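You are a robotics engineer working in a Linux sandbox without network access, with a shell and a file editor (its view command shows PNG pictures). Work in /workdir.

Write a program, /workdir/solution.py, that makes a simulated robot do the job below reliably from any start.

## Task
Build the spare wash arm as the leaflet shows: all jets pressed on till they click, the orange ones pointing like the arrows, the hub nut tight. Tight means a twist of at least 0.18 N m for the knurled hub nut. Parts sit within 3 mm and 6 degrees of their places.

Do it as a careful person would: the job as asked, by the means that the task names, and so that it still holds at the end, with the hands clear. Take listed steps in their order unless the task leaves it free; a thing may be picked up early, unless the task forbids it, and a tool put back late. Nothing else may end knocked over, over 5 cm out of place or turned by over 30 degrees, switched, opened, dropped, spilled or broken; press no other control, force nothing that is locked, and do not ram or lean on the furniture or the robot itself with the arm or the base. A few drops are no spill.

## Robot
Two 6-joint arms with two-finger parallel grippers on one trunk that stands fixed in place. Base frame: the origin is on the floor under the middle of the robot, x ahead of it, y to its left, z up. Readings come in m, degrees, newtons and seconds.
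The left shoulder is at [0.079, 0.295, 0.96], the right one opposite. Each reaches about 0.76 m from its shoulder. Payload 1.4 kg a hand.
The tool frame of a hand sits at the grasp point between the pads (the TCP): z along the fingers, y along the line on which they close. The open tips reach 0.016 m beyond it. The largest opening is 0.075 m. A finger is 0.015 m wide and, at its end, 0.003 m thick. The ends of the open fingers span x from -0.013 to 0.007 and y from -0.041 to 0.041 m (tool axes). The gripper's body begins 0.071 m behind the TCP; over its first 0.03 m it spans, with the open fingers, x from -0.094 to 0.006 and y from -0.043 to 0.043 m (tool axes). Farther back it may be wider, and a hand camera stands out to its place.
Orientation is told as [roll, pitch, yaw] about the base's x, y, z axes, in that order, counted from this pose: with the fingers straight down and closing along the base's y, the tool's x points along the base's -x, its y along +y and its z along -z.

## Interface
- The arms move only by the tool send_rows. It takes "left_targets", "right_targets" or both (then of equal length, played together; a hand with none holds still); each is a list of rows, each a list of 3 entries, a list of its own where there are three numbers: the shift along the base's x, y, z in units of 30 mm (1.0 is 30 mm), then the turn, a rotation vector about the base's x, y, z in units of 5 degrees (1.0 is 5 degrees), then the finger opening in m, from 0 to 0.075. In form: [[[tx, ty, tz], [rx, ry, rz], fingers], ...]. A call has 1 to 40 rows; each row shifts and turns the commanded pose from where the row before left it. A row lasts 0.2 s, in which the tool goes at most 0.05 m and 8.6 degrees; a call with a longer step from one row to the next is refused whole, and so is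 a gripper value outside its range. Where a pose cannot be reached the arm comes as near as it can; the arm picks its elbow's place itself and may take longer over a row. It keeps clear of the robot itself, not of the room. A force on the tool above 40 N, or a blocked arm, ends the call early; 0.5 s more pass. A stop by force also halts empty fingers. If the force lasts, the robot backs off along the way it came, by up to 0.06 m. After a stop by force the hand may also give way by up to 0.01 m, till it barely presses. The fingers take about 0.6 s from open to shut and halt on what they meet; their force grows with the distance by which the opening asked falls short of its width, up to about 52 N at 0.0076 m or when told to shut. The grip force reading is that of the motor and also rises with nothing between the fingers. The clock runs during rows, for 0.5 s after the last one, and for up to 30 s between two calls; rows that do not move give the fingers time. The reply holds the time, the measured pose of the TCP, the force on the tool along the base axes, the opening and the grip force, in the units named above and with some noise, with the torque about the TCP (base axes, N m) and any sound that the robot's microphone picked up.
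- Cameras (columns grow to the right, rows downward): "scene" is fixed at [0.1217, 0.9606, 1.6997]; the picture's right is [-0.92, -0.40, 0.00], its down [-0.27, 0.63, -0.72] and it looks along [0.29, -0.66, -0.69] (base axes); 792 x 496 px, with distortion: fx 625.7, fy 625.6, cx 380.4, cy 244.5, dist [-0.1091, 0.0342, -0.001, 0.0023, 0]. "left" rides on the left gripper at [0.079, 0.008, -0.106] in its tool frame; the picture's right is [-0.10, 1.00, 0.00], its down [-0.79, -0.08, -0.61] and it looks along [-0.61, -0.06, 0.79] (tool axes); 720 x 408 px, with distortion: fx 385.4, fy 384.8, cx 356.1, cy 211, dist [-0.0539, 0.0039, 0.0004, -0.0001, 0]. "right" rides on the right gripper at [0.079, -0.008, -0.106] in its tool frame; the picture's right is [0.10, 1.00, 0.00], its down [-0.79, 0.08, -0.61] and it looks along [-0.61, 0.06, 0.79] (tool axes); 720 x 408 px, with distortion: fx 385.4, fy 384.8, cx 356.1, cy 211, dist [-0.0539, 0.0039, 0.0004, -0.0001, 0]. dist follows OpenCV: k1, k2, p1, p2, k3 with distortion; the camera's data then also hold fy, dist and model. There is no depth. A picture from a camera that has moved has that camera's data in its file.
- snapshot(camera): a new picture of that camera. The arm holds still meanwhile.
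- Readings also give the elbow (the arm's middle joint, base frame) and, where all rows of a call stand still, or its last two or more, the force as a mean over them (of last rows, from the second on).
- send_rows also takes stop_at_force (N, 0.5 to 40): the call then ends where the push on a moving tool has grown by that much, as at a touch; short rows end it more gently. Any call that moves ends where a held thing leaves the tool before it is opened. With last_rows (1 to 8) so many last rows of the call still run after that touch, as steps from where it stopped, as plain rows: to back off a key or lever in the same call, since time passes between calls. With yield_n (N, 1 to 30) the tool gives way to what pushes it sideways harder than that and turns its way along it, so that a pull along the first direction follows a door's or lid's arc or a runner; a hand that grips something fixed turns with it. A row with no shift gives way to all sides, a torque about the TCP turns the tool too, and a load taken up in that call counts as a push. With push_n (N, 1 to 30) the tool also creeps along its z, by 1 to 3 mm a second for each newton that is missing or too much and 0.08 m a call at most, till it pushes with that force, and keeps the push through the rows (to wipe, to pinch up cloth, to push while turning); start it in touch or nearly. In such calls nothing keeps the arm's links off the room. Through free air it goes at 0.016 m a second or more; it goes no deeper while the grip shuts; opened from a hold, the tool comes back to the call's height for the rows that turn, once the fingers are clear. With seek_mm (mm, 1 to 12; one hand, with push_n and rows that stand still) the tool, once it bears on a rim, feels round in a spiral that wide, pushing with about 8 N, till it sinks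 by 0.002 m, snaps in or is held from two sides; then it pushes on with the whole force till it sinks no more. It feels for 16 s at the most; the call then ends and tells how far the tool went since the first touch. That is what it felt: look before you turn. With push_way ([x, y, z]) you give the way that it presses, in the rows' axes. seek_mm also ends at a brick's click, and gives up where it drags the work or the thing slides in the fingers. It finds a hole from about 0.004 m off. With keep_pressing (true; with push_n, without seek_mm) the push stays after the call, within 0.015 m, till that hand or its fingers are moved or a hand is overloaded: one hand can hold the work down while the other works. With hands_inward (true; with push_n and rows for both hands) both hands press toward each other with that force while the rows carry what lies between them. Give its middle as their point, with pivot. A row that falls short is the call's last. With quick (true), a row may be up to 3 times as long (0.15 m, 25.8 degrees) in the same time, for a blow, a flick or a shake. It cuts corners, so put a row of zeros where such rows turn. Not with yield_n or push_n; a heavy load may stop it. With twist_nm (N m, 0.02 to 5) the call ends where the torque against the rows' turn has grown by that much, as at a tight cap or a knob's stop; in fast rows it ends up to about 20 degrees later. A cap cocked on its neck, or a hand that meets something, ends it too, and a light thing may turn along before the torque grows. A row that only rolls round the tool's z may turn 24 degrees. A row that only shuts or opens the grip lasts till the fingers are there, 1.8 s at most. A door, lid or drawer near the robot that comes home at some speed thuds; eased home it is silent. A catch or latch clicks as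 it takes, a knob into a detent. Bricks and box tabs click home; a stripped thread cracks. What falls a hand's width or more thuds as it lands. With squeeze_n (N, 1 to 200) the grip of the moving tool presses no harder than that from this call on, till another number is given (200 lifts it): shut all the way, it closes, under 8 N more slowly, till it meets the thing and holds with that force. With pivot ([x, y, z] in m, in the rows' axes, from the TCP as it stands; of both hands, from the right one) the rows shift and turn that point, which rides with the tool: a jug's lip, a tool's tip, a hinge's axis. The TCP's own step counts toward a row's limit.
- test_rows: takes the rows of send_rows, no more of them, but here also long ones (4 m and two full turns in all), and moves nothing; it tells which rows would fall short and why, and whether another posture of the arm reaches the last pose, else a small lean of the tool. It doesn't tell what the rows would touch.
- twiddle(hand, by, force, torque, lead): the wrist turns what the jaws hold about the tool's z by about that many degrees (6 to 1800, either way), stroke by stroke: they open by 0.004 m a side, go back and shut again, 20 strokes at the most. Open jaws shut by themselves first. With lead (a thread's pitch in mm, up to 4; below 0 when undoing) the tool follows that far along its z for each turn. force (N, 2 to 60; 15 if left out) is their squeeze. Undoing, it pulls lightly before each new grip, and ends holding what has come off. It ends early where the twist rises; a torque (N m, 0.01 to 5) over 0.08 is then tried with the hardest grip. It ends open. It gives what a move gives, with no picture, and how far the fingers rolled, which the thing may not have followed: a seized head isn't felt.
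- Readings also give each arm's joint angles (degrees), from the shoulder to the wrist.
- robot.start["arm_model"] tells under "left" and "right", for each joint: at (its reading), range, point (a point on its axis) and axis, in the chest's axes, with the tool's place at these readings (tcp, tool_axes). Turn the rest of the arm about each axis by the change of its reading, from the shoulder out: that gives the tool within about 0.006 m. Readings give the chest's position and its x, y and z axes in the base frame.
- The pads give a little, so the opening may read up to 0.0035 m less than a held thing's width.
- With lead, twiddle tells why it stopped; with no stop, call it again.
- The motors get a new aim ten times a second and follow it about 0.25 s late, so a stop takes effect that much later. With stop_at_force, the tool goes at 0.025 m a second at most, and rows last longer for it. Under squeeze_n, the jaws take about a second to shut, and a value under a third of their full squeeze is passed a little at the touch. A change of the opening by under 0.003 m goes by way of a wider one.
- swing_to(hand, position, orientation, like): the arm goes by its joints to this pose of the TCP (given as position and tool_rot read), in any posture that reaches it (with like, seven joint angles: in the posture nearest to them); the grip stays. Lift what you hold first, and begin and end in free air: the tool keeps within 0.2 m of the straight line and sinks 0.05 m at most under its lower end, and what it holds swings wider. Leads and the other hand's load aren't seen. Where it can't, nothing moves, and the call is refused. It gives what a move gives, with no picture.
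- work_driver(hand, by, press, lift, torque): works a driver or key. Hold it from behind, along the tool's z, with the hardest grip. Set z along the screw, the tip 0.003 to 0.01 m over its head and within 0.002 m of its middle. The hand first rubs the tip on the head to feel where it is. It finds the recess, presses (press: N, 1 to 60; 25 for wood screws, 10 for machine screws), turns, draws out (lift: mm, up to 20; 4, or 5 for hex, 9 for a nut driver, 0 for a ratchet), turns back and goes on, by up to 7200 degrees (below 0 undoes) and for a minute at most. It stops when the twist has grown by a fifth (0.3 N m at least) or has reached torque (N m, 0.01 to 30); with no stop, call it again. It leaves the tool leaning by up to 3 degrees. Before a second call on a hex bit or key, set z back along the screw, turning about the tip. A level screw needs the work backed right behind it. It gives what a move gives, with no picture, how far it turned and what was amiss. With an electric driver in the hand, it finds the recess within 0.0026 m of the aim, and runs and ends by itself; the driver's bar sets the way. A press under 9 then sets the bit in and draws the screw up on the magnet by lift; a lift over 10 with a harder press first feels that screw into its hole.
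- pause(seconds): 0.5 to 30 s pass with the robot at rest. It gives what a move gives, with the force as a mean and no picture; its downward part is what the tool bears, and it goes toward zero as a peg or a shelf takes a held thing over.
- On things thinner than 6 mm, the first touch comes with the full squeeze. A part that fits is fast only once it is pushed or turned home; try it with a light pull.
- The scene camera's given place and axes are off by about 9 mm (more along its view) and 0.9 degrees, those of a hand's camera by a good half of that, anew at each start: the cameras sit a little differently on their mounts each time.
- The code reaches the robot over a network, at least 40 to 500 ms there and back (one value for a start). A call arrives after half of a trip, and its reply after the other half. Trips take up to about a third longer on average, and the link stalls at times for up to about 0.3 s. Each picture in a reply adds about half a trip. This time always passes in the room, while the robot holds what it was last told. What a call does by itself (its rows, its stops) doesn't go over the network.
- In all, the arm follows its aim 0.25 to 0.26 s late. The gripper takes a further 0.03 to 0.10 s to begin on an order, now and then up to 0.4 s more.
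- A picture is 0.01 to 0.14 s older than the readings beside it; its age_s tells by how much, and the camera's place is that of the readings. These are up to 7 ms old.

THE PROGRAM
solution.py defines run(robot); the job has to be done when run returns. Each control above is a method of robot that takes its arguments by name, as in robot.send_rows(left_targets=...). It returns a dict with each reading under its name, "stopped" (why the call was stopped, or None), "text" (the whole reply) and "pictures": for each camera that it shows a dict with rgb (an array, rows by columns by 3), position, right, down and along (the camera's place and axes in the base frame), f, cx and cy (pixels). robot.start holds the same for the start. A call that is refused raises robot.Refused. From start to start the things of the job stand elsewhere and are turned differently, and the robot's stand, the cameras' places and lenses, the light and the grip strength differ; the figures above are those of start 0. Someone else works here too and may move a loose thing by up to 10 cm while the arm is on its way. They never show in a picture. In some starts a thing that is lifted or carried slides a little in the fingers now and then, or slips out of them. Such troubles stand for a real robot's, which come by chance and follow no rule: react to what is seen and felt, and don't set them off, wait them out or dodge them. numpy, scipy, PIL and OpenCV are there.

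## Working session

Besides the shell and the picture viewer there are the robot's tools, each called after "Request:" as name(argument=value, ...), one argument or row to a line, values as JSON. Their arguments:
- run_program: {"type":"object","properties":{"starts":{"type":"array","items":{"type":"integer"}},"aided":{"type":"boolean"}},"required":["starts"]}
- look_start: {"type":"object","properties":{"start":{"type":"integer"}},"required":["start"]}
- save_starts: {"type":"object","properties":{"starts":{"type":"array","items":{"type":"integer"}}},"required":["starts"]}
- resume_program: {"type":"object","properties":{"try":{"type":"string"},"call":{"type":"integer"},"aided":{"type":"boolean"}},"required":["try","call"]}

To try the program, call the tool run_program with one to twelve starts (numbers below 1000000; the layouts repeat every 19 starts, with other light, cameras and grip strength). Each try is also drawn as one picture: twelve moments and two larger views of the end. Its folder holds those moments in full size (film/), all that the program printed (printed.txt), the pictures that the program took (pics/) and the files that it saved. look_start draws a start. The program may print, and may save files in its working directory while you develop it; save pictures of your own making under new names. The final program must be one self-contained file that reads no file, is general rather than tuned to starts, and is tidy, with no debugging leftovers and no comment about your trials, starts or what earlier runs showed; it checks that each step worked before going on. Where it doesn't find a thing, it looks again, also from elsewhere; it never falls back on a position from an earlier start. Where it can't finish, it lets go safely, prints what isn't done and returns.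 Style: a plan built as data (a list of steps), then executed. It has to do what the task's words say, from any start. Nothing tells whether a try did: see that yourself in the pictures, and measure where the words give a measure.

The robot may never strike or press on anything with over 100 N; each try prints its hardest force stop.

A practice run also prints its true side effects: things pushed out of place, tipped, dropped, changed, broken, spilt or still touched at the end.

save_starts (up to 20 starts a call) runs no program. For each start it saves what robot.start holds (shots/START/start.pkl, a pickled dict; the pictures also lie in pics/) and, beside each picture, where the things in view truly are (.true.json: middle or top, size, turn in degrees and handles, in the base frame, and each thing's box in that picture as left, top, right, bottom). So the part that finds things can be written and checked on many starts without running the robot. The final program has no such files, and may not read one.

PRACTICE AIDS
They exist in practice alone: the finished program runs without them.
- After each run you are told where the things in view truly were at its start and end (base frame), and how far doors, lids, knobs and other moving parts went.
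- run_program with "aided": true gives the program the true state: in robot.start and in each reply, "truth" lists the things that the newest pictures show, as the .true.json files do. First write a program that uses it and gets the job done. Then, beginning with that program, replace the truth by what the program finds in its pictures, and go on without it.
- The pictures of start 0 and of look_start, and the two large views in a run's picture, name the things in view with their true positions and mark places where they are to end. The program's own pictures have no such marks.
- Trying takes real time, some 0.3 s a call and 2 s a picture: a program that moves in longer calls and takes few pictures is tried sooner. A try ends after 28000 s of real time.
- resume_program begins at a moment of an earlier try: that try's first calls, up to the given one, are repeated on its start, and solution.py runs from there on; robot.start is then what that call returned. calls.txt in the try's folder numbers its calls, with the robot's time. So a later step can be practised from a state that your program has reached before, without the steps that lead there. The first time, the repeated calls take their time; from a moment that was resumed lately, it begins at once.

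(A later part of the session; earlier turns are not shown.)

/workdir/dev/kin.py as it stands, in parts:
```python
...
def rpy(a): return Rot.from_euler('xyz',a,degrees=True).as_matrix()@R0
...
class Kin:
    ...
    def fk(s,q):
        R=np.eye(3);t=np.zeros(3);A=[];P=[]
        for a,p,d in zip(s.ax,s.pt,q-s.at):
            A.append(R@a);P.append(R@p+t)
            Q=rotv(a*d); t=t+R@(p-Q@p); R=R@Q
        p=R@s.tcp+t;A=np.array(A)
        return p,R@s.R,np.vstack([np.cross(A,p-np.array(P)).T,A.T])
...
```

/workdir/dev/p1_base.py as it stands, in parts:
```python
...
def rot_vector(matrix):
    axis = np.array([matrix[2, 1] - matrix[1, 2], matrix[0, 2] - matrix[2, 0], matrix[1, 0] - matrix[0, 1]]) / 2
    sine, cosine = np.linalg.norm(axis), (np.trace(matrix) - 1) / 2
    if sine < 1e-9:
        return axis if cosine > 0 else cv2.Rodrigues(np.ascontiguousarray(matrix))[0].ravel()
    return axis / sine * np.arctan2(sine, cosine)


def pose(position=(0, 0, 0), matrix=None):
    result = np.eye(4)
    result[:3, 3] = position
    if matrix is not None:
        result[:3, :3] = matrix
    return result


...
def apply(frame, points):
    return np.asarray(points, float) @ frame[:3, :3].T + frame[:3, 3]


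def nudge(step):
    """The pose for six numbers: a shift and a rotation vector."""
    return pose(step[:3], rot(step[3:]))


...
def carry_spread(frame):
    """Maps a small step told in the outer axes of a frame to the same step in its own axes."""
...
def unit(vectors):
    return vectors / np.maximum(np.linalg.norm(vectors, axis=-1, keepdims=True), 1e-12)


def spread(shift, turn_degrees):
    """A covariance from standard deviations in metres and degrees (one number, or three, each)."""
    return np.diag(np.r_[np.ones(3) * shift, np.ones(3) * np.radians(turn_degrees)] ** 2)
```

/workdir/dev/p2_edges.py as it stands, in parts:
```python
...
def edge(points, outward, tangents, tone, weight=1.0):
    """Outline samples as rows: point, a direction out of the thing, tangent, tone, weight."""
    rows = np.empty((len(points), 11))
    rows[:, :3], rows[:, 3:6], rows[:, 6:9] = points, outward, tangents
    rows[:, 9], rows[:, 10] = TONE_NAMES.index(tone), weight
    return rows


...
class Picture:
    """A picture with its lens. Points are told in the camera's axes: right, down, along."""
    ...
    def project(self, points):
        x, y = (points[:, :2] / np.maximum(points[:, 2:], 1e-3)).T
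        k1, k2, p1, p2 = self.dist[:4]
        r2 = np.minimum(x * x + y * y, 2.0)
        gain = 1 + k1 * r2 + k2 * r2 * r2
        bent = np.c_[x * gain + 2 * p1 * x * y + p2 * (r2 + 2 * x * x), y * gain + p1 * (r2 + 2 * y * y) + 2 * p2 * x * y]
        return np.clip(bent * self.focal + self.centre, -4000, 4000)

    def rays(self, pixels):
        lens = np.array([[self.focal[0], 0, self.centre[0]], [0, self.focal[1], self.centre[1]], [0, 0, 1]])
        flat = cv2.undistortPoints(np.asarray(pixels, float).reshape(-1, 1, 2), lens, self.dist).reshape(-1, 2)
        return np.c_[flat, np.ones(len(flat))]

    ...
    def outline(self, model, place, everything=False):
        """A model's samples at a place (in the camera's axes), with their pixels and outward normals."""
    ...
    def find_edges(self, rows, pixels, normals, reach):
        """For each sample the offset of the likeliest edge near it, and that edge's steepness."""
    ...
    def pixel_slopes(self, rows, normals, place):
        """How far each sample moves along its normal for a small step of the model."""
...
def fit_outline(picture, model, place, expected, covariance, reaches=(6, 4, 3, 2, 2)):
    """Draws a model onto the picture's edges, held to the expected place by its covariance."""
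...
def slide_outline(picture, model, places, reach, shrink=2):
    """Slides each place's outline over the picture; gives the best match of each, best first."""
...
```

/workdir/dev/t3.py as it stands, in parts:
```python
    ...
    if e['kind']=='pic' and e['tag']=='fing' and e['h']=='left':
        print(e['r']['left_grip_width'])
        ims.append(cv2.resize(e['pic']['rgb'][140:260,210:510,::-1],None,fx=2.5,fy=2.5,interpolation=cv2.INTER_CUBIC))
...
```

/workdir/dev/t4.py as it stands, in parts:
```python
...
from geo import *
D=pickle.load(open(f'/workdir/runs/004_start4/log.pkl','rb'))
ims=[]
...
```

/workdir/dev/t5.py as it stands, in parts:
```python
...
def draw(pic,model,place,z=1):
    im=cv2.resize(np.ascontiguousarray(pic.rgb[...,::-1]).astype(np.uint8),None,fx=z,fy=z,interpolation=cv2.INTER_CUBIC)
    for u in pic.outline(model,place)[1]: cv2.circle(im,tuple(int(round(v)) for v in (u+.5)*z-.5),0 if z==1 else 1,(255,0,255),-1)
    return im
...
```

View /tmp/a.png

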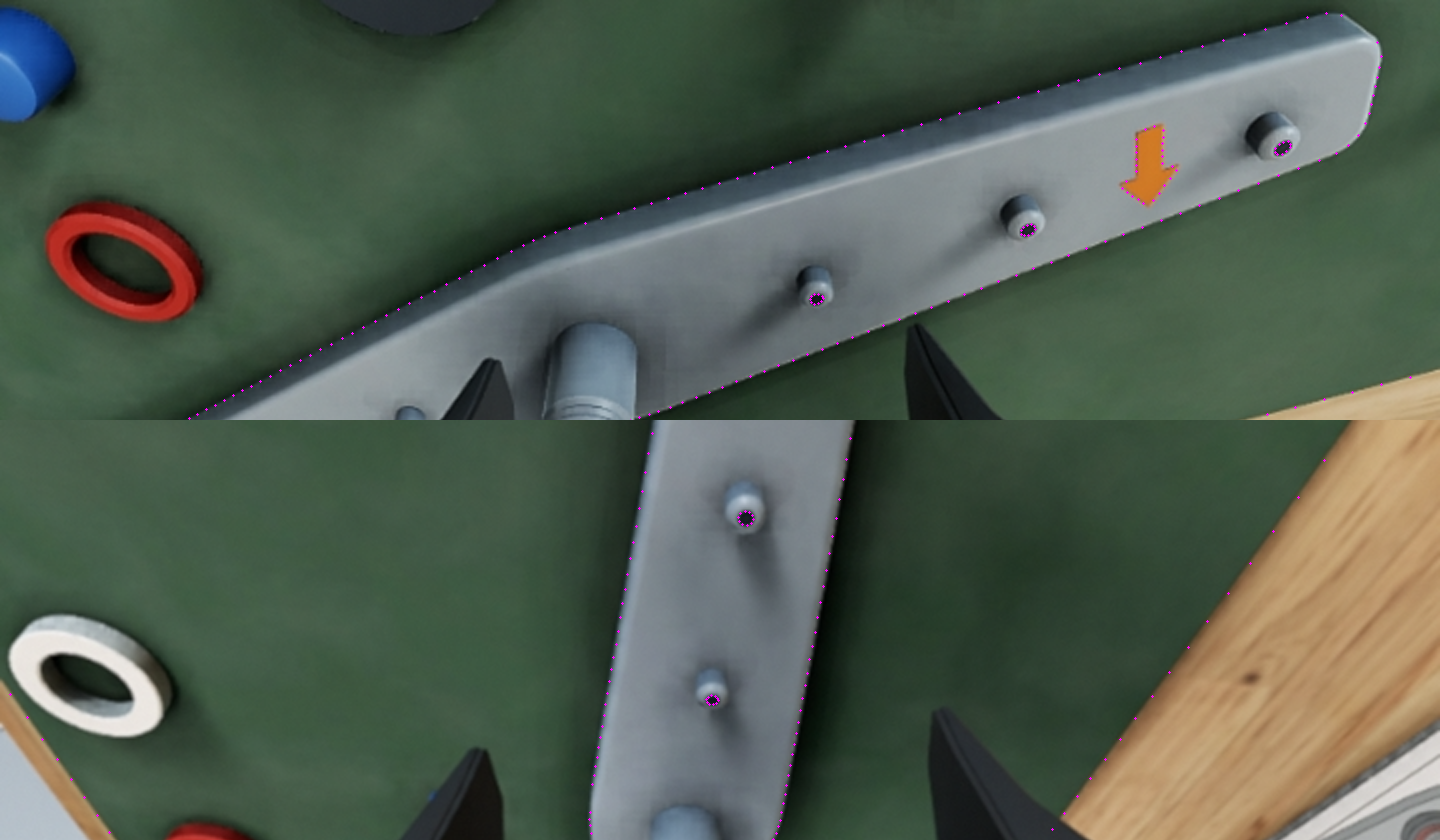

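```bash
cd /workdir; cat > dev/t7.py <<'E'
import sys; sys.path.insert(0,'/workdir/dev')
from t5 import *
from kin import Kin,rpy,J
np.set_printoptions(precision=2,suppress=True,linewidth=200)
S=pickle.load(open('/tmp/S2.pkl','rb'))
for run in ('004_start4','004_start15','004_start9'):
  D=pickle.load(open(f'/workdir/runs/{run}/log.pkl','rb'))
  for h in('left','right'):
    K=Kin(D['start'],h)
    C=[s for s in S if s['run']==run and s['h']==h]
    for s in C:
        s['tool']=pose(s['r'][h+'_position'],rpy(s['r'][h+'_tool_rot']))
        s['true']=s['W']@inv(s['place']); s['q']=np.radians(s['r'][h+'_joint angles'])[J]
        s['mount']=inv(s['tool'])@s['pic'].told
    M=C[0]['mount']
    print(run,h,'mount',M[:3,3]*1e3,np.std([gap(M,s['mount']) for s in C],0)*1e3)
    E=np.array([gap(s['pic'].told@inv(M),s['true']@inv(M)) for s in C])*np.r_[[1e3]*3,[57.3]*3]
    n=16
    print('  raw tool err mean',E[:n].mean(0),'std',E[:n].std(0))
    def pred(x,s,mode):
        dq=x[:6].copy()
        p,R,Jm=K.fk(s['q'])
        if mode>=1:
            # gravity lever of the tool
            lev=Jm[2]
            dq=dq+x[12:18]*lev/0.4
        if mode>=2: dq=dq+x[18:24]*(s['q']-K.at)
        p2,R2,_=K.fk(s['q']+dq)
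        return pose(p2,R2)@inv(pose(p,R))@s['tool']@nudge(x[6:12])
    for mode in (0,1,2):
        def res(x):
            return np.r_[np.concatenate([gap(pred(x,s,mode),s['true']@inv(M))/np.r_[[.001]*3,[.005]*3] for s in C[:n]]),x/np.r_[[.03]*6,[.006]*3,[.03]*3,[.02]*6,[.02]*6]]
        x=least_squares(res,np.zeros(24)).x
        E=np.array([gap(pred(x,s,mode),s['true']@inv(M)) for s in C])*np.r_[[1e3]*3,[57.3]*3]
        print('  mode',mode,'res std',E[:n].std(0),'dq',np.degrees(x[:6]),'eye',x[6:9]*1e3,np.degrees(x[9:12]),np.degrees(x[12:18]) if mode else '',np.degrees(x[18:]) if mode>1 else '')
    if len(C)>n and run=='004_start4': print(E[n:])
E
python3 dev/t7.py
```

```text
004_start4 left mount [  79.32    8.09 -106.67] [0.23 0.48 0.17 1.9  0.7  0.6 ]
  raw tool err mean [ 3.79  8.15  3.56 -0.29  2.45  0.91] std [3.55 2.99 1.91 1.82 0.79 0.5 ]
  mode 0 res std [1.6  1.54 2.05 0.17 0.24 0.13] dq [-0.7   2.34 -2.14  2.75  0.31 -0.86] eye [-2.11  3.09 -3.94] [-0.12  0.16  0.61]  
  mode 1 res std [1.45 1.5  1.4  0.16 0.24 0.13] dq [-0.65  4.29 -4.17  3.13  0.41 -0.82] eye [-1.78  3.12 -2.5 ] [-0.01  0.15  0.59] [ 0.    1.76 -2.61  0.06  0.12  0.01] 
  mode 2 res std [1.21 0.94 0.94 0.18 0.24 0.15] dq [-0.78  2.62 -1.78  2.92  0.44 -0.81] eye [-0.45  2.26 -4.55] [0.12 0.34 0.71] [-0.   -0.51  0.97  1.09 -0.4  -0.  ] [-2.23 -0.69  0.99  0.15  0.94 -0.09]
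[[-1.53 -0.07 -0.4   0.22 -0.72 -0.19]
 [-1.33 -0.19 -0.01  0.25 -0.72 -0.19]
 [-0.73 -0.59  0.11  0.18 -0.54 -0.2 ]
 [-0.98 -0.49 -0.4   0.16 -0.61 -0.22]
 [-1.25 -0.49 -0.69  0.15 -0.65 -0.24]
 [-1.63  0.02 -1.1   0.23 -0.67 -0.25]
 [-1.78 -0.47 -1.41  0.13 -0.67 -0.25]
 [-1.84 -0.64 -1.03  0.23 -0.65 -0.25]
 [-2.48 -0.13 -0.68  0.15 -0.69 -0.26]
 [-1.98 -0.24  0.16  0.16 -0.72 -0.23]
 [-1.38 -0.86 -0.91  0.15 -0.71 -0.19]
 [-1.49 -0.9  -1.01  0.19 -0.57 -0.18]
 [-1.1  -0.85 -0.68  0.18 -0.44 -0.19]
 [-1.41 -0.24 -0.16  0.11 -0.52 -0.26]
 [-1.64  0.94 -0.04  0.11 -0.6  -0.45]
 [-1.95  1.42  0.14  0.16 -0.68 -0.42]
 [-2.    1.61  0.02  0.21 -0.69 -0.41]
 [-2.16  1.16  0.16  0.21 -0.86 -0.47]
 [-2.38  0.92 -0.78  0.26 -0.85 -0.4 ]
 [-1.82 -0.4  -0.95  0.16 -0.73 -0.21]
 [-1.52 -0.53 -0.64  0.17 -0.62 -0.24]
 [-1.63 -0.51 -0.59  0.17 -0.66 -0.27]
 [-2.02  0.78 -0.24  0.2  -0.68 -0.39]
 [-2.32  1.88 -0.42  0.18 -0.68 -0.54]
 [-2.03  1.46 -0.84  0.19 -0.77 -0.42]
 [-2.29  1.63 -1.02  0.16 -0.71 -0.44]
 [-1.85  1.51 -0.92  0.18 -0.64 -0.42]
 [-1.72  0.78 -0.99  0.11 -0.64 -0.32]
 [-1.03 -0.96 -0.97  0.13 -0.56 -0.14]
 [-1.17 -0.59 -0.44  0.13 -0.56 -0.15]]
004_start4 right mount [  79.     -8.76 -106.32] [0.54 0.82 0.5  2.73 2.77 3.37]
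  raw tool err mean [ 2.63 -5.09  2.75  0.97  1.73 -0.38] std [4.11 3.38 3.22 1.31 0.96 0.49]
  mode 0 res std [1.42 1.4  2.83 0.37 0.4  0.25] dq [-0.51  1.52 -1.8   2.92  0.65 -0.46] eye [-2.6   1.01 -0.05] [ 0.1  -0.16 -0.19]  
  mode 1 res std [1.43 1.4  2.83 0.37 0.39 0.25] dq [-0.51  1.4  -1.44  2.88  0.64 -0.46] eye [-2.6   1.   -0.12] [ 0.1  -0.15 -0.19] [ 0.   -0.09  0.47 -0.14  0.39 -0.01] 
  mode 2 res std [1.22 1.35 2.76 0.31 0.29 0.23] dq [-0.52  2.34 -1.49  2.31  0.65 -0.48] eye [-2.28  1.05 -4.93] [ 0.07  0.14 -0.23] [ 0.    0.65 -0.69 -2.31 -0.13 -0.02] [-0.96  0.42  0.39  1.89  0.75 -0.04]
004_start15 left mount [  79.35    7.38 -107.09] [0.25 0.37 0.25 1.22 0.8  0.93]
  raw tool err mean [-8.19  2.66  7.54 -0.24  0.08  1.34] std [3.24 1.52 4.32 0.43 0.55 0.43]
  mode 0 res std [2.55 1.01 4.11 0.1  0.48 0.38] dq [-0.22  0.71  0.53 -0.4   0.31 -0.91] eye [-10.61  -0.07   0.94] [ 0.1  -0.43  0.69]  
  mode 1 res std [2.5  1.01 4.07 0.11 0.45 0.37] dq [-0.21  0.93 -0.67  0.05  0.32 -0.9 ] eye [-10.16  -0.08   2.97] [ 0.1  -0.45  0.69] [-0.    0.23 -1.17 -1.4  -0.75 -0.  ] 
  mode 2 res std [2.44 0.96 3.98 0.12 0.46 0.37] dq [-0.55  1.01 -0.6   0.48  0.3  -0.96] eye [-9.7  -0.25  2.91] [ 0.1  -0.62  0.76] [ 0.    0.33 -0.63 -0.92 -0.66 -0.01] [-1.17  0.61  0.61  0.1  -0.97 -0.17]
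004_start15 right mount [  80.52   -7.37 -106.22] [0.52 0.37 0.44 0.94 1.23 1.1 ]
  raw tool err mean [ 1.31 -0.43 -3.75  2.09 -0.94 -2.32] std [1.08 1.4  1.92 0.8  1.69 0.43]
  mode 0 res std [0.88 1.42 2.03 0.69 0.21 0.44] dq [ 1.09 -0.71  1.12 -0.95  2.82 -0.73] eye [ 1.45  0.03 -2.72] [ 0.06 -0.3  -0.57]  
  mode 1 res std [0.85 1.45 2.01 0.68 0.2  0.43] dq [ 1.1  -0.21  0.56 -0.81  2.86 -0.71] eye [ 1.6   0.02 -2.33] [ 0.02 -0.32 -0.56] [ 0.    0.42 -0.61 -0.22  0.02 -0.  ] 
  mode 2 res std [0.85 1.42 2.   0.68 0.2  0.43] dq [ 1.19 -0.18  0.8  -1.11  2.89 -0.71] eye [ 1.6  -0.06 -3.08] [-0.02 -0.31 -0.56] [ 0.    0.06 -0.11  0.22  0.03  0.  ] [-0.22 -0.67 -0.42 -0.48 -0.05 -0.13]
004_start9 left mount [  78.83    7.66 -106.34] [0.25 0.26 0.23 0.61 0.77 0.74]
  raw tool err mean [ 0.93 -0.47 -7.82 -1.46  0.43  0.7 ] std [3.59 2.44 7.87 1.02 1.89 0.69]
  mode 0 res std [3.51 2.42 7.67 0.77 0.77 0.67] dq [ 0.74 -0.64  0.09  0.51  2.71  0.29] eye [ 0.93 -1.82 -3.94] [0.35 0.56 0.29]  
  mode 1 res std [3.5  2.39 7.61 0.78 0.79 0.67] dq [ 0.73  0.79 -0.11  0.57  2.69  0.29] eye [ 0.89 -1.78 -4.28] [0.31 0.49 0.3 ] [ 0.    1.23 -0.12 -0.26  1.07 -0.04] 
  mode 2 res std [3.41 2.36 7.57 0.78 0.76 0.6 ] dq [ 0.93  1.58 -0.32  0.44  2.73  0.27] eye [ 1.88 -1.95 -7.17] [0.37 0.69 0.36] [-0.    1.94 -0.78 -1.85  0.14 -0.02] [-1.04  0.44  0.31  1.2   0.3  -0.54]
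004_start9 right mount [  79.93   -8.82 -106.24] [0.57 0.3  0.54 0.98 0.77 1.48]
  raw tool err mean [10.37  6.14 -2.48 -0.13 -2.84  1.71] std [2.06 1.16 1.26 1.33 0.45 0.42]
  mode 0 res std [1.4  1.24 1.13 0.24 0.15 0.18] dq [ 1.13 -2.04  2.91 -2.57  1.55  1.31] eye [9.33 0.42 1.74] [ 0.08 -0.92  1.27]  
  mode 1 res std [1.25 1.16 0.84 0.21 0.15 0.17] dq [ 1.15 -4.02  3.57 -2.62  1.64  1.33] eye [9.39 0.75 2.5 ] [ 0.02 -0.82  1.27] [ 0.   -1.5   0.67  0.08 -0.67 -0.  ] 
  mode 2 res std [1.02 0.93 0.55 0.2  0.19 0.17] dq [ 1.1  -2.19  2.63 -2.99  1.77  1.35] eye [8.73 2.09 2.65] [-0.1  -0.93  1.23] [ 0.    0.28 -1.   -0.25  0.    0.  ] [ 0.03 -0.18 -1.24 -0.54 -0.99  0.1 ]
```

```bash
cd /workdir; cat > dev/t8.py <<'E'
import sys; sys.path.insert(0,'/workdir/dev')
from t5 import *
from kin import rpy
D=pickle.load(open(f'/workdir/runs/004_start4/log.pkl','rb'))
ims=[]
for e in D['log']:
    if e['kind']=='pic' and e['tag']=='fing' and e['h']=='left' and round(e['r']['left_grip_width'],3) in(0.075,0.019):
        im=(255*(e['pic']['rgb'][140:,40:680,::-1]/255)**0.6).astype(np.uint8)
        im=cv2.resize(im,None,fx=2,fy=2,interpolation=cv2.INTER_CUBIC)
        for u in range(50,680,50): cv2.line(im,((u-40)*2,0),((u-40)*2,8),(0,0,255)); cv2.putText(im,str(u),((u-40)*2-12,20),0,0.4,(0,0,255))
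        for v in range(150,408,25): cv2.line(im,(0,(v-140)*2),(8,(v-140)*2),(0,0,255)); cv2.putText(im,str(v),(10,(v-140)*2+4),0,0.4,(0,0,255))
        ims.append(im)
cv2.imwrite('/tmp/a.png',np.vstack(ims))
E
python3 dev/t8.py
```

```text
(no output)
```

View /tmp/a.png

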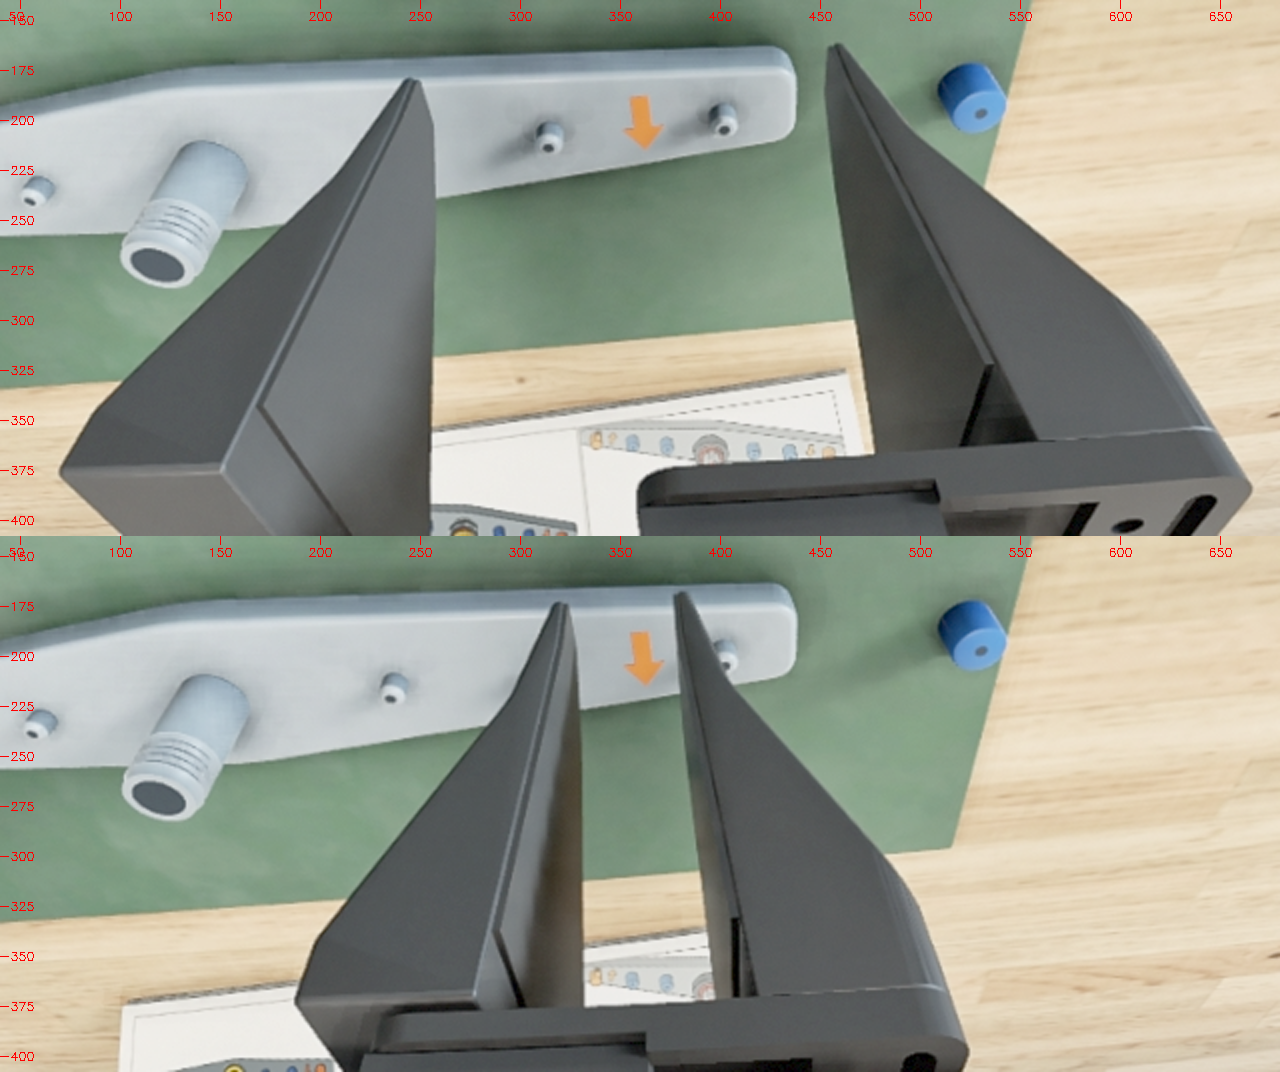

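```bash
cd /workdir; cat > dev/t8.py <<'E'
import sys; sys.path.insert(0,'/workdir/dev')
from t5 import *
from kin import rpy
np.set_printoptions(precision=1,suppress=True,linewidth=200)
D=pickle.load(open(f'/workdir/runs/004_start4/log.pkl','rb'))
st=D['start']; pic=Picture(st['pictures']['left']); M=inv(pose(st['left_position'],rpy(st['left_tool_rot'])))@pic.told
V={'-tipin':((418,80),(567,67)),'-tipout':((406,80),(554,68)),'-knee':((329,183),(513,157)),'-up':((96,411),(316,405)),'-corner':((59,471),(295,463)),'-rear':((433,125),(577,114)),'-pad':((258,405),(493,394)),
'+tipin':((829,46),(675,58)),'+tipout':((840,44),(687,57)),'+knee':((916,136),(736,152)),'+up':((1128,297),(888,324)),'+corner':((1252,488),(969,514)),'+rear':((825,88),(677,104)),'+pad':((993,364),(742,381)),'+rack':((638,490),(378,484))}
for k,(a,b) in V.items():
    s=1 if k[0]=='+' else -1
    u=np.array([a,b])/2+(39.75,139.75)
    f=lambda X: (pic.project(apply(inv(M),[X+(0,s*g/2,0) for g in(0.0749,0.019)]))-u).ravel()
    r=least_squares(f,np.zeros(3)); print(k,r.x*1e3,r.fun)
for s,L in((-1,[(433,125),(436,200),(434,300),(432,400),(430,530)]),(1,[(825,88),(837,200),(852,300),(874,450)])):
    r=pic.rays(np.array(L)/2+(39.75,139.75))@M[:3,:3].T
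    print(M[:3,3]*1e3+1e3*r*((s*0.03745-M[1,3])/r[:,1])[:,None])
E
python3 dev/t8.py
```

```text
-tipin [ 5.6 -2.  13. ] [-0.  -0.1  0.   0.1]
-tipout [ 5.4 -4.5 13.6] [ 0.   0.2 -0.  -0.2]
-knee [ 10.6  -6.8 -20.1] [-0.2 -3.   0.2  3. ]
-up [  5.5 -26.7 -55.7] [ 0.   0.6 -0.  -0.6]
-corner [  6.6 -26.  -63.9] [-0.  -0.5  0.   0.5]
-rear [-4.3 -1.5 12.1] [ 0.   0.1 -0.  -0.1]
-pad [  6.   -5.7 -55.8] [-0.  -0.1  0.   0.1]
+tipin [ 4.9 -1.3 14.1] [-0.  -0.1  0.   0.1]
+tipout [ 4.5  0.9 15. ] [ 0.   0.2 -0.  -0.2]
+knee [  3.3   7.  -12.2] [ 0.   0.6 -0.  -0.6]
+up [  6.1  20.9 -48.9] [ 0.2  2.3 -0.2 -2.3]
+corner [  2.7  23.9 -70.4] [ 0.1  1.  -0.1 -1. ]
+rear [-4.5 -1.6 13.7] [ 0.1  1.1 -0.1 -1.1]
+pad [  4.6   3.4 -54.9] [ 0.   0.1 -0.  -0.1]
+rack [  2.8 -36.6 -65.3] [-0.2 -4.1  0.1  4.2]
[[ -1.5 -37.5   8.2]
 [-11.5 -37.4  -1.5]
 [-21.9 -37.5 -16.5]
 [-31.4 -37.4 -30.6]
 [-42.9 -37.5 -47.5]]
[[ -8.8  37.4  20.6]
 [-24.1  37.5   4.4]
 [-34.   37.5 -12.4]
 [-47.1  37.4 -35.1]]
```

```bash
cd /workdir; cat > dev/t9.py <<'E'
import sys; sys.path.insert(0,'/workdir/dev')
from t5 import *
from kin import rpy
np.set_printoptions(precision=1,suppress=True,linewidth=200)
F=dict(xf=0.0052,zt=0.0145,t=0.0023,k=0.007,zk=-0.014,u=0.02,xr=-0.0045,x1=-0.016,x2=-0.036,y0=0.0,xk=0.0052,xu=0.0052)
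def frows(F,g):
    R=[]
    for s in(1,-1):
        A=(F['xf'],F['y0'],F['zt']);B=(F['xf'],F['t'],F['zt']);K=(F['xk'],F['k'],F['zk']);U=(F['xu'],F['u'],-0.042);C=(F['xr'],F['y0'],F['zt']);D=(F['x1'],F['y0'],-0.002);E=(F['x2'],F['y0'],-0.030)
        for a,b,out,n,w in((A,B,(0,0,1),3,3),(B,K,(0,1,0),16,1),(K,U,(0,1,0),16,1),(A,C,(0,-1,0),6,1),(C,D,(0,-1,0),10,1),(D,E,(0,-1,0),14,1)):
            a=np.array(a)*(1,s,1)+(0,s*g/2,0);b=np.array(b)*(1,s,1)+(0,s*g/2,0)
            f=(np.arange(n)+1)/(n+1) if n>3 else np.array([.4,.5,.6])
            R.append(edge(a+np.outer(f,b-a),np.array(out)*(1,s,1),unit(b-a),'dark',w))
    return np.vstack(R)
S=[]
def add(st,h,p,g,name):
    M=inv(pose(st[h+'_position'],rpy(st[h+'_tool_rot'])))@Picture(st['pictures'][h]).told
    pic=Picture(p); exp=inv(M); m=lambda e:frows(F,g)
    c=slide_outline(pic,m,[pose((0,0,dz))@exp for dz in(-.008,-.004,0,.004,.008)],40)[:2]
    f=max([fit_outline(pic,m,x,exp,spread(0.005,0.7)) for x in c],key=lambda f:f.support)
    S.append(dict(pic=pic,exp=exp,place=f.place,g=g,name=name,M=M))
for run in ('004_start4','004_start15','004_start9'):
    D=pickle.load(open(f'/workdir/runs/{run}/log.pkl','rb'))
    for e in D['log']:
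        if e['kind']=='pic' and e['tag']=='fing' and e['r'][e['h']+'_grip_width']>0.03: add(D['start'],e['h'],e['pic'],e['r'][e['h']+'_grip_width'],run+e['h'])
for k in range(19):
    st=pickle.load(open(f'/workdir/shots/{k}/start.pkl','rb'))
    for h in('left','right'): add(st,h,st['pictures'][h],st[h+'_grip_width'],f'{k}{h}')
names=list(F)
for it in range(8):
    reach=max(2,5-it); Hs=np.eye(len(names))/0.005**2; bs=np.zeros(len(names))
    for s in S:
        pic=s['pic'];A=carry_spread(s['exp']);cov=A@spread(0.003,0.4)@A.T
        f=fit_outline(pic,lambda e:frows(F,s['g']),s['place'],s['exp'],cov,(reach,reach)); s['place']=f.place;s['sup']=f.support
        if f.support<0.5: continue
        r0=frows(F,s['g'])
        rows,px,n=pic.outline(lambda e:r0,f.place,True)
        off,st=pic.find_edges(rows,px,n,reach); Jp=pic.pixel_slopes(rows,n,f.place)
        w=rows[:,10]*np.clip(st/12,0,1)/(1+(off/(0.5*reach))**2)**2
        Js=np.array([(Jp[:,:3]*(frows({**F,k:F[k]+1e-5},s['g'])[:,:3]-rows[:,:3])/1e-5).sum(1) for k in names]).T
        P=np.linalg.inv(cov);Hpp=Jp.T@(Jp*w[:,None])+P;Hps=Jp.T@(Js*w[:,None])
        Hs+=Js.T@(Js*w[:,None])-Hps.T@np.linalg.solve(Hpp,Hps); bs+=Js.T@(w*off)-Hps.T@np.linalg.solve(Hpp,Jp.T@(w*off)-P@gap(s['exp'],f.place))
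    for k,v in zip(names,np.linalg.solve(Hs,bs)): F[k]+=v
    print(np.mean([s['sup'] for s in S]),{k:round(float(F[k])*1e3,2) for k in names})
for s in S[:26]:
    T=inv(s['place']); print(s['name'],round(s['g'],3),round(s['sup'],2),(T[:3,3]-s['M'][:3,3])*1e3,np.degrees(rot_vector(T[:3,:3]@s['M'][:3,:3].T)),'tip',(apply(s['M'],apply(s['place'],[0,0,0.014]))-[0,0,0.014])*1e3)
E=np.array([(apply(s['M'],apply(s['place'],[0,0,0.014]))-[0,0,0.014])*1e3 for s in S[18:] if s['sup']>.6]);print(E.mean(0),E.std(0))
cv2.imwrite('/tmp/a.png',np.vstack([draw(s['pic'],lambda e:frows(F,s['g']),s['place'],3)[400:900,400:1700] for s in (S[0],S[10])]))
E
python3 dev/t9.py
```

```text
0.6058574178327779 {'xf': 5.63, 'zt': 16.64, 't': 2.79, 'k': 7.02, 'zk': -12.94, 'u': 18.09, 'xr': -4.88, 'x1': -21.3, 'x2': -38.88, 'y0': 0.43, 'xk': 7.01, 'xu': 7.96}
0.8517684731071699 {'xf': 5.35, 'zt': 15.6, 't': 3.04, 'k': 6.46, 'zk': -14.96, 'u': 16.4, 'xr': -6.15, 'x1': -20.85, 'x2': -38.08, 'y0': 0.39, 'xk': 7.94, 'xu': 9.17}
0.9060240025312762 {'xf': 5.7, 'zt': 15.05, 't': 2.89, 'k': 6.31, 'zk': -15.22, 'u': 16.23, 'xr': -5.74, 'x1': -20.04, 'x2': -37.32, 'y0': 0.22, 'xk': 8.2, 'xu': 9.33}
0.9037228170657386 {'xf': 5.99, 'zt': 14.72, 't': 2.77, 'k': 6.28, 'zk': -15.18, 'u': 16.41, 'xr': -5.33, 'x1': -19.44, 'x2': -36.81, 'y0': 0.09, 'xk': 8.28, 'xu': 9.24}
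0.9029439927524641 {'xf': 6.12, 'zt': 14.51, 't': 2.71, 'k': 6.26, 'zk': -15.22, 'u': 16.42, 'xr': -5.14, 'x1': -19.13, 'x2': -36.54, 'y0': 0.03, 'xk': 8.32, 'xu': 9.23}
0.9024472960306636 {'xf': 6.19, 'zt': 14.42, 't': 2.68, 'k': 6.25, 'zk': -15.24, 'u': 16.41, 'xr': -5.05, 'x1': -19.0, 'x2': -36.42, 'y0': 0.0, 'xk': 8.34, 'xu': 9.24}
0.9023295809227966 {'xf': 6.21, 'zt': 14.37, 't': 2.67, 'k': 6.25, 'zk': -15.26, 'u': 16.42, 'xr': -5.02, 'x1': -18.95, 'x2': -36.37, 'y0': -0.01, 'xk': 8.35, 'xu': 9.24}
0.9022159915925249 {'xf': 6.22, 'zt': 14.35, 't': 2.66, 'k': 6.25, 'zk': -15.27, 'u': 16.41, 'xr': -4.99, 'x1': -18.92, 'x2': -36.34, 'y0': -0.01, 'xk': 8.35, 'xu': 9.25}
004_start4left 0.075 0.94 [0.1 1.1 0.6] [-0.3  0.2 -0.1] tip [-0.5 -1.8 -1. ]
004_start4left 0.05 0.88 [-0.4  0.7  0.5] [-0.4  0.3 -0.2] tip [-0.3 -1.8 -1. ]
004_start4left 0.035 0.87 [-1.8  0.4  1.3] [-0.4  0.7 -0.3] tip [ 0.5 -1.6 -2.3]
004_start4right 0.075 0.96 [-0.7  0.5 -1. ] [ 0.3 -0.2 -0.3] tip [ 1.2 -0.3  1.2]
004_start4right 0.05 0.84 [-1.7  0.5 -0.8] [ 0.3  0.1 -0.3] tip [ 1.5 -0.3  0.6]
004_start4right 0.035 0.8 [-3.   0.9 -0.3] [ 0.3  0.4 -0.2] tip [ 2.1 -0.4 -0.3]
004_start15left 0.075 0.88 [-9.5 -0.1  8.6] [-0.1 -0.6  0.1] tip [10.6  0.1 -7.9]
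004_start15left 0.05 0.82 [-10.8  -0.6   8.5] [-0.3 -0.  -0. ] tip [10.8  0.1 -8.5]
004_start15left 0.035 0.67 [-10.4  -0.7   7.7] [-0.3 -0.2  0. ] tip [10.8  0.  -7.5]
004_start15right 0.075 0.81 [ 1.1  1.3 -2.4] [ 0.1 -0.2  0.1] tip [-0.8 -1.   2.6]
004_start15right 0.05 0.84 [ 0.3  1.9 -2.3] [0.2 0.  0.2] tip [-0.4 -1.1  2.2]
004_start15right 0.035 0.78 [-1.   1.9 -1.4] [0.2 0.3 0.1] tip [ 0.4 -1.3  1. ]
004_start9left 0.075 0.92 [-1.6 -2.2 -2.2] [ 0.1 -0.  -0.1] tip [1.6 2.2 2.2]
004_start9left 0.05 0.87 [-2.7 -2.5 -1.9] [-0.   0.3 -0.2] tip [2.1 2.2 1.5]
004_start9left 0.035 0.85 [-3.6 -2.6 -1.7] [-0.   0.6 -0.3] tip [2.4 2.2 0.9]
004_start9right 0.075 0.96 [ 7.8  3.1 -0.9] [ 0.  -0.2  0.3] tip [-7.2 -2.5  1.2]
004_start9right 0.05 0.9 [ 7.3  3.1 -1.6] [0.1 0.  0.3] tip [-7.4 -2.6  1.5]
004_start9right 0.035 0.81 [4.5 3.3 0.8] [0.  0.5 0.3] tip [-5.4 -2.8 -1.5]
0left 0.075 0.94 [ 0.   2.7 -1.8] [-0.7 -0.3 -0.1] tip [ 0.6 -4.3  2.1]
0right 0.075 0.95 [ 0.3 -0.   0.8] [ 0.4 -0.4 -0.4] tip [ 0.5  0.3 -0.3]
1left 0.075 0.95 [ 1.2  4.6 -1.1] [-0.2  0.3 -0. ] tip [-1.8 -4.9  0.7]
1right 0.075 0.85 [-1.5 -0.9 -1.4] [ 0.2 -0.3  0.2] tip [2.2 1.6 1.8]
2left 0.075 0.92 [-1.1 -0.8  4.2] [-0.3 -0.4 -0.1] tip [ 1.9  0.  -3.7]
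2right 0.075 0.88 [ 2.7  0.1 -2.2] [ 0.3 -0.4 -0.2] tip [-1.9  0.2  2.7]
3left 0.075 0.93 [-2.1 -4.  -2.8] [ 0.2 -0.1 -0.2] tip [2.3 4.1 2.9]
3right 0.075 0.95 [ 7.4 -2.4 -5.2] [0.1 0.5 0.3] tip [-8.3  2.9  4.5]
[-0.5 -0.2  1.3] [4.4 3.3 4.9]
```

View /tmp/a.png

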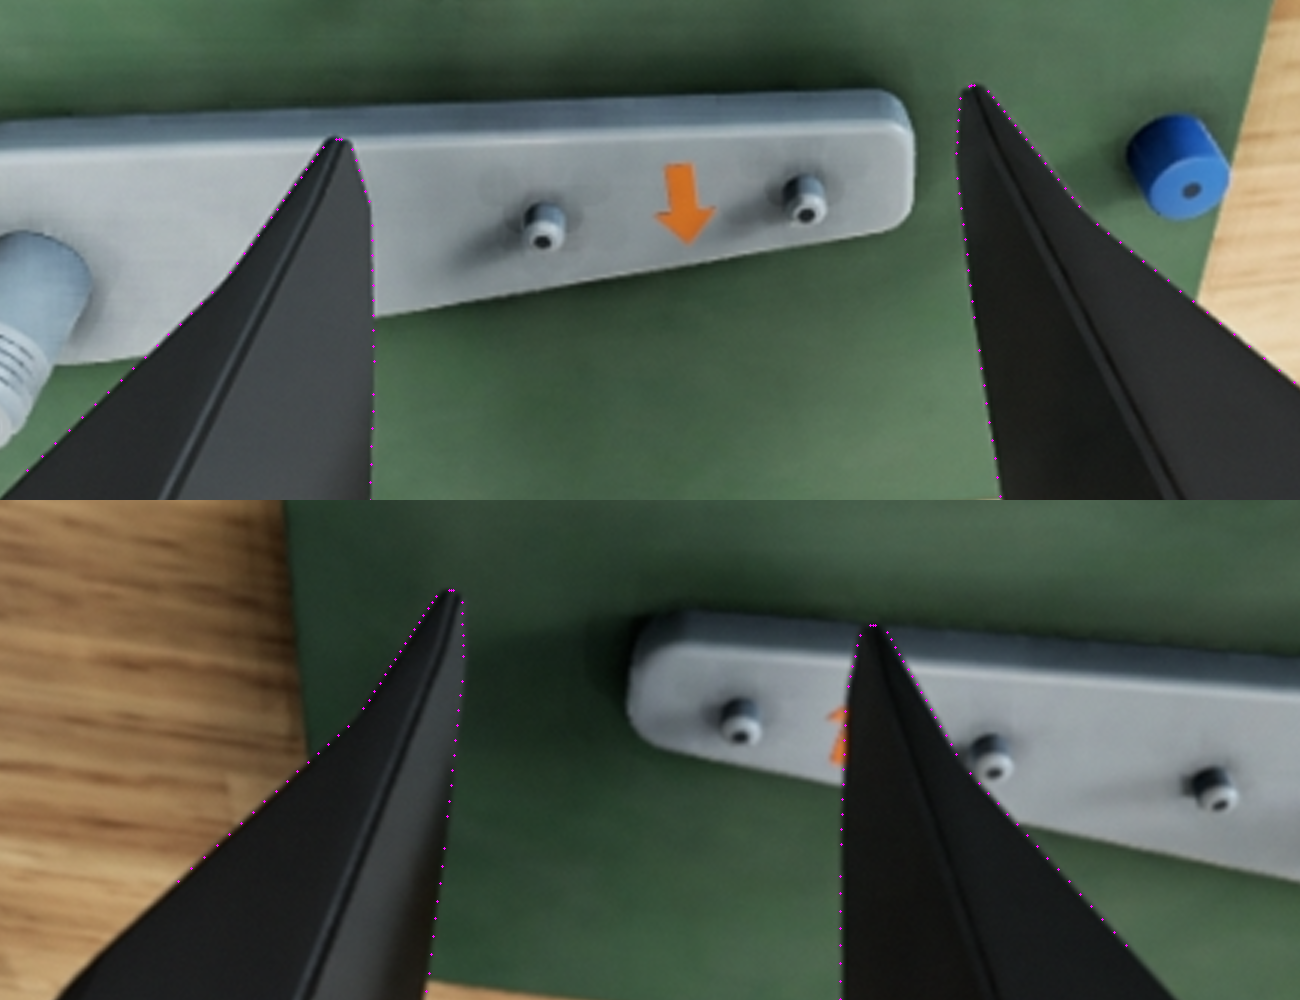

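```bash
cd /workdir; python3 - <<'E'
s=open('dev/t9.py').read()
s=s.replace("xk=0.0052,xu=0.0052)","xk=0.0052,k2=0.007,zk2=-0.014,u2=0.02,x12=-0.016,x22=-0.036)")
s=s.replace("    for s in(1,-1):\n        A=","    F0=F\n    for s in(1,-1):\n        F=dict(F0,xu=F0['xk'])\n        if s<0: F.update(k=F['k2'],zk=F['zk2'],u=F['u2'],x1=F['x12'],x2=F['x22'])\n        A=")
a=s.index("names=list(F)")
s=s[:a]+'''
names=list(F)
groups={}
for s in S: groups.setdefault(s['name'],[]).append(s)
for it in range(10):
    reach=max(2,5-it); Hs=np.eye(len(names))/0.005**2; bs=np.zeros(len(names)); keep=[]
    for name,GG in groups.items():
        s0=GG[0];A=carry_spread(s0['exp']);P=np.linalg.inv(A@spread(0.005,0.35)@A.T); place=s0['place']
        for inner in range(2):
          Hpp=P.copy();Hps=0;Hss=0;bp=-P@gap(s0['exp'],place);bb=0;rms=[]
          for s in GG:
            pic=s['pic'];r0=frows(F,s['g'])
            rows,px,n=pic.outline(lambda e:r0,place,True)
            off,st=pic.find_edges(rows,px,n,reach); Jp=pic.pixel_slopes(rows,n,place)
            w=rows[:,10]*np.clip(st/12,0,1)/(1+(off/(0.5*reach))**2)**2*(3 if len(GG)>1 else 1)
            Js=np.array([(Jp[:,:3]*(frows({**F,k:F[k]+1e-5},s['g'])[:,:3]-rows[:,:3])/1e-5).sum(1) for k in names]).T
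            Hpp+=Jp.T@(Jp*w[:,None]);Hps=Hps+Jp.T@(Js*w[:,None]);Hss=Hss+Js.T@(Js*w[:,None]);bp+=Jp.T@(w*off);bb=bb+Js.T@(w*off);rms.append(np.sqrt(np.average(off**2,weights=w)))
          place=place@nudge(np.linalg.solve(Hpp,bp))
        for s in GG: s['place']=place
        Hs+=Hss-Hps.T@np.linalg.solve(Hpp,Hps); bs+=bb-Hps.T@np.linalg.solve(Hpp,bp); keep+=rms
    for k,v in zip(names,np.linalg.solve(Hs,bs)): F[k]+=v
print(np.mean(keep),{k:round(float(F[k])*1e3,2) for k in names})
for s in S:
    A=carry_spread(s['exp']);f=fit_outline(s['pic'],lambda e:frows(F,s['g']),s['place'],s['exp'],A@spread(0.005,0.35)@A.T,(3,2,2)); s['place']=f.place;s['sup']=f.support
for s in S[:18]:
    T=inv(s['place']); print(s['name'],round(s['g'],3),round(s['sup'],2),(T[:3,3]-s['M'][:3,3])*1e3,np.degrees(rot_vector(T[:3,:3]@s['M'][:3,:3].T)),'tip',(apply(s['M'],apply(s['place'],[0,0,0.014]))-[0,0,0.014])*1e3)
E=np.array([(apply(s['M'],apply(s['place'],[0,0,0.014]))-[0,0,0.014])*1e3 for s in S[18:] if s['sup']>.6]);print(E.mean(0),E.std(0),np.abs(E).max(0),min(s['sup'] for s in S))
'''
open('dev/t9b.py','w').write(s)
E
OMP_NUM_THREADS=1 python3 dev/t9b.py
```

```text
0.2469004604465825 {'xf': 4.96, 'zt': 14.04, 't': 3.11, 'k': 7.32, 'zk': -14.67, 'u': 18.77, 'xr': -6.44, 'x1': -20.03, 'x2': -36.87, 'y0': 0.46, 'xk': 6.18, 'k2': 7.28, 'zk2': -14.92, 'u2': 18.51, 'x12': -20.77, 'x22': -37.85}
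004_start4left 0.075 0.94 [-0.5  1.8 -1.1] [-0.1  0.3 -0. ] tip [-0.1 -2.   0.7]
004_start4left 0.05 0.9 [-0.1  1.7 -1.6] [-0.1  0.2 -0.1] tip [-0.3 -2.   1.3]
004_start4left 0.035 0.88 [-0.4  1.4 -1.2] [-0.1  0.2 -0.2] tip [-0.1 -1.9  0.9]
004_start4right 0.075 0.94 [-1.5  0.3 -2.9] [ 0.2 -0.1 -0.3] tip [ 1.6 -0.2  3. ]
004_start4right 0.05 0.85 [-1.4  0.2 -3.3] [ 0.2 -0.  -0.3] tip [ 1.4 -0.2  3.3]
004_start4right 0.035 0.83 [-1.7  0.4 -3.1] [ 0.2  0.1 -0.2] tip [ 1.5 -0.3  3. ]
004_start15left 0.075 0.88 [-10.4   0.2   6.8] [ 0.1 -0.4  0.1] tip [11.2  0.  -6.2]
004_start15left 0.05 0.83 [-10.8   0.1   6.2] [-0.  -0.1  0. ] tip [10.9 -0.  -6.1]
004_start15left 0.035 0.69 [-10.2  -0.1   5.5] [-0.  -0.2 -0.1] tip [10.6 -0.1 -5.3]
004_start15right 0.075 0.81 [ 0.8  1.1 -4.4] [ 0.  -0.2  0.1] tip [-0.4 -1.   4.6]
004_start15right 0.05 0.84 [ 0.8  1.6 -4.6] [ 0.1 -0.1  0.2] tip [-0.5 -1.   4.8]
004_start15right 0.035 0.82 [ 0.6  1.5 -4.5] [ 0.1 -0.1  0.1] tip [-0.3 -1.1  4.6]
004_start9left 0.075 0.95 [-2.3 -1.8 -4.2] [ 0.2  0.1 -0.1] tip [2.  2.1 4. ]
004_start9left 0.05 0.89 [-2.5 -2.  -4.4] [ 0.2  0.2 -0.2] tip [2.  2.1 4.1]
004_start9left 0.035 0.88 [-2.3 -2.  -4.7] [ 0.2  0.2 -0.2] tip [1.9 2.1 4.4]
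004_start9right 0.075 0.94 [ 7.7  2.8 -2.6] [-0.  -0.3  0.2] tip [-7.  -2.4  3.1]
004_start9right 0.05 0.91 [ 8.3  2.8 -3.6] [ 0.  -0.3  0.2] tip [-7.6 -2.5  4.1]
004_start9right 0.035 0.83 [ 6.7  3.  -2.1] [ 0.  -0.1  0.2] tip [-6.5 -2.6  2.2]
[-0.1 -0.2  3. ] [4.4 3.3 5. ] [11.3  9.2 14.3] 0.6908147711854573
```

```bash
cd /workdir; cat > dev/t10.py <<'E'
import sys; sys.path.insert(0,'/workdir/dev')
from t5 import *
ims=[]
for k in range(19):
    st=pickle.load(open(f'/workdir/shots/{k}/start.pkl','rb')); pic=Picture(st['pictures']['scene'])
    xs=np.arange(1.2,0.1,-0.005);ys=np.arange(0.8,-1.0,-0.005)
    X,Y=np.meshgrid(xs,ys,indexing='ij');P=np.c_[X.ravel(),Y.ravel(),np.full(X.size,0.74)]
    u=pic.project(apply(inv(pic.told),P)).reshape(X.shape+(2,)).astype(np.float32)
    im=cv2.remap(pic.rgb[...,::-1].astype(np.uint8),u[...,0],u[...,1],cv2.INTER_LINEAR)
    for y in(0,-0.5,-0.7): c=int((0.8-y)/0.005); cv2.line(im,(c,0),(c,400),(255,0,255) if y else (0,255,255))
    for x in(0.3,0.8): c=int((1.2-x)/0.005); cv2.line(im,(0,c),(400,c),(255,0,255))
    cv2.putText(im,str(k),(3,14),0,0.5,(0,255,255)); ims.append(im)
ims.append(ims[0]*0)
cv2.imwrite('/tmp/a.png',np.vstack([np.hstack(ims[i:i+4]) for i in range(0,20,4)]))
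E
python3 dev/t10.py
```

```text
(no output)
```

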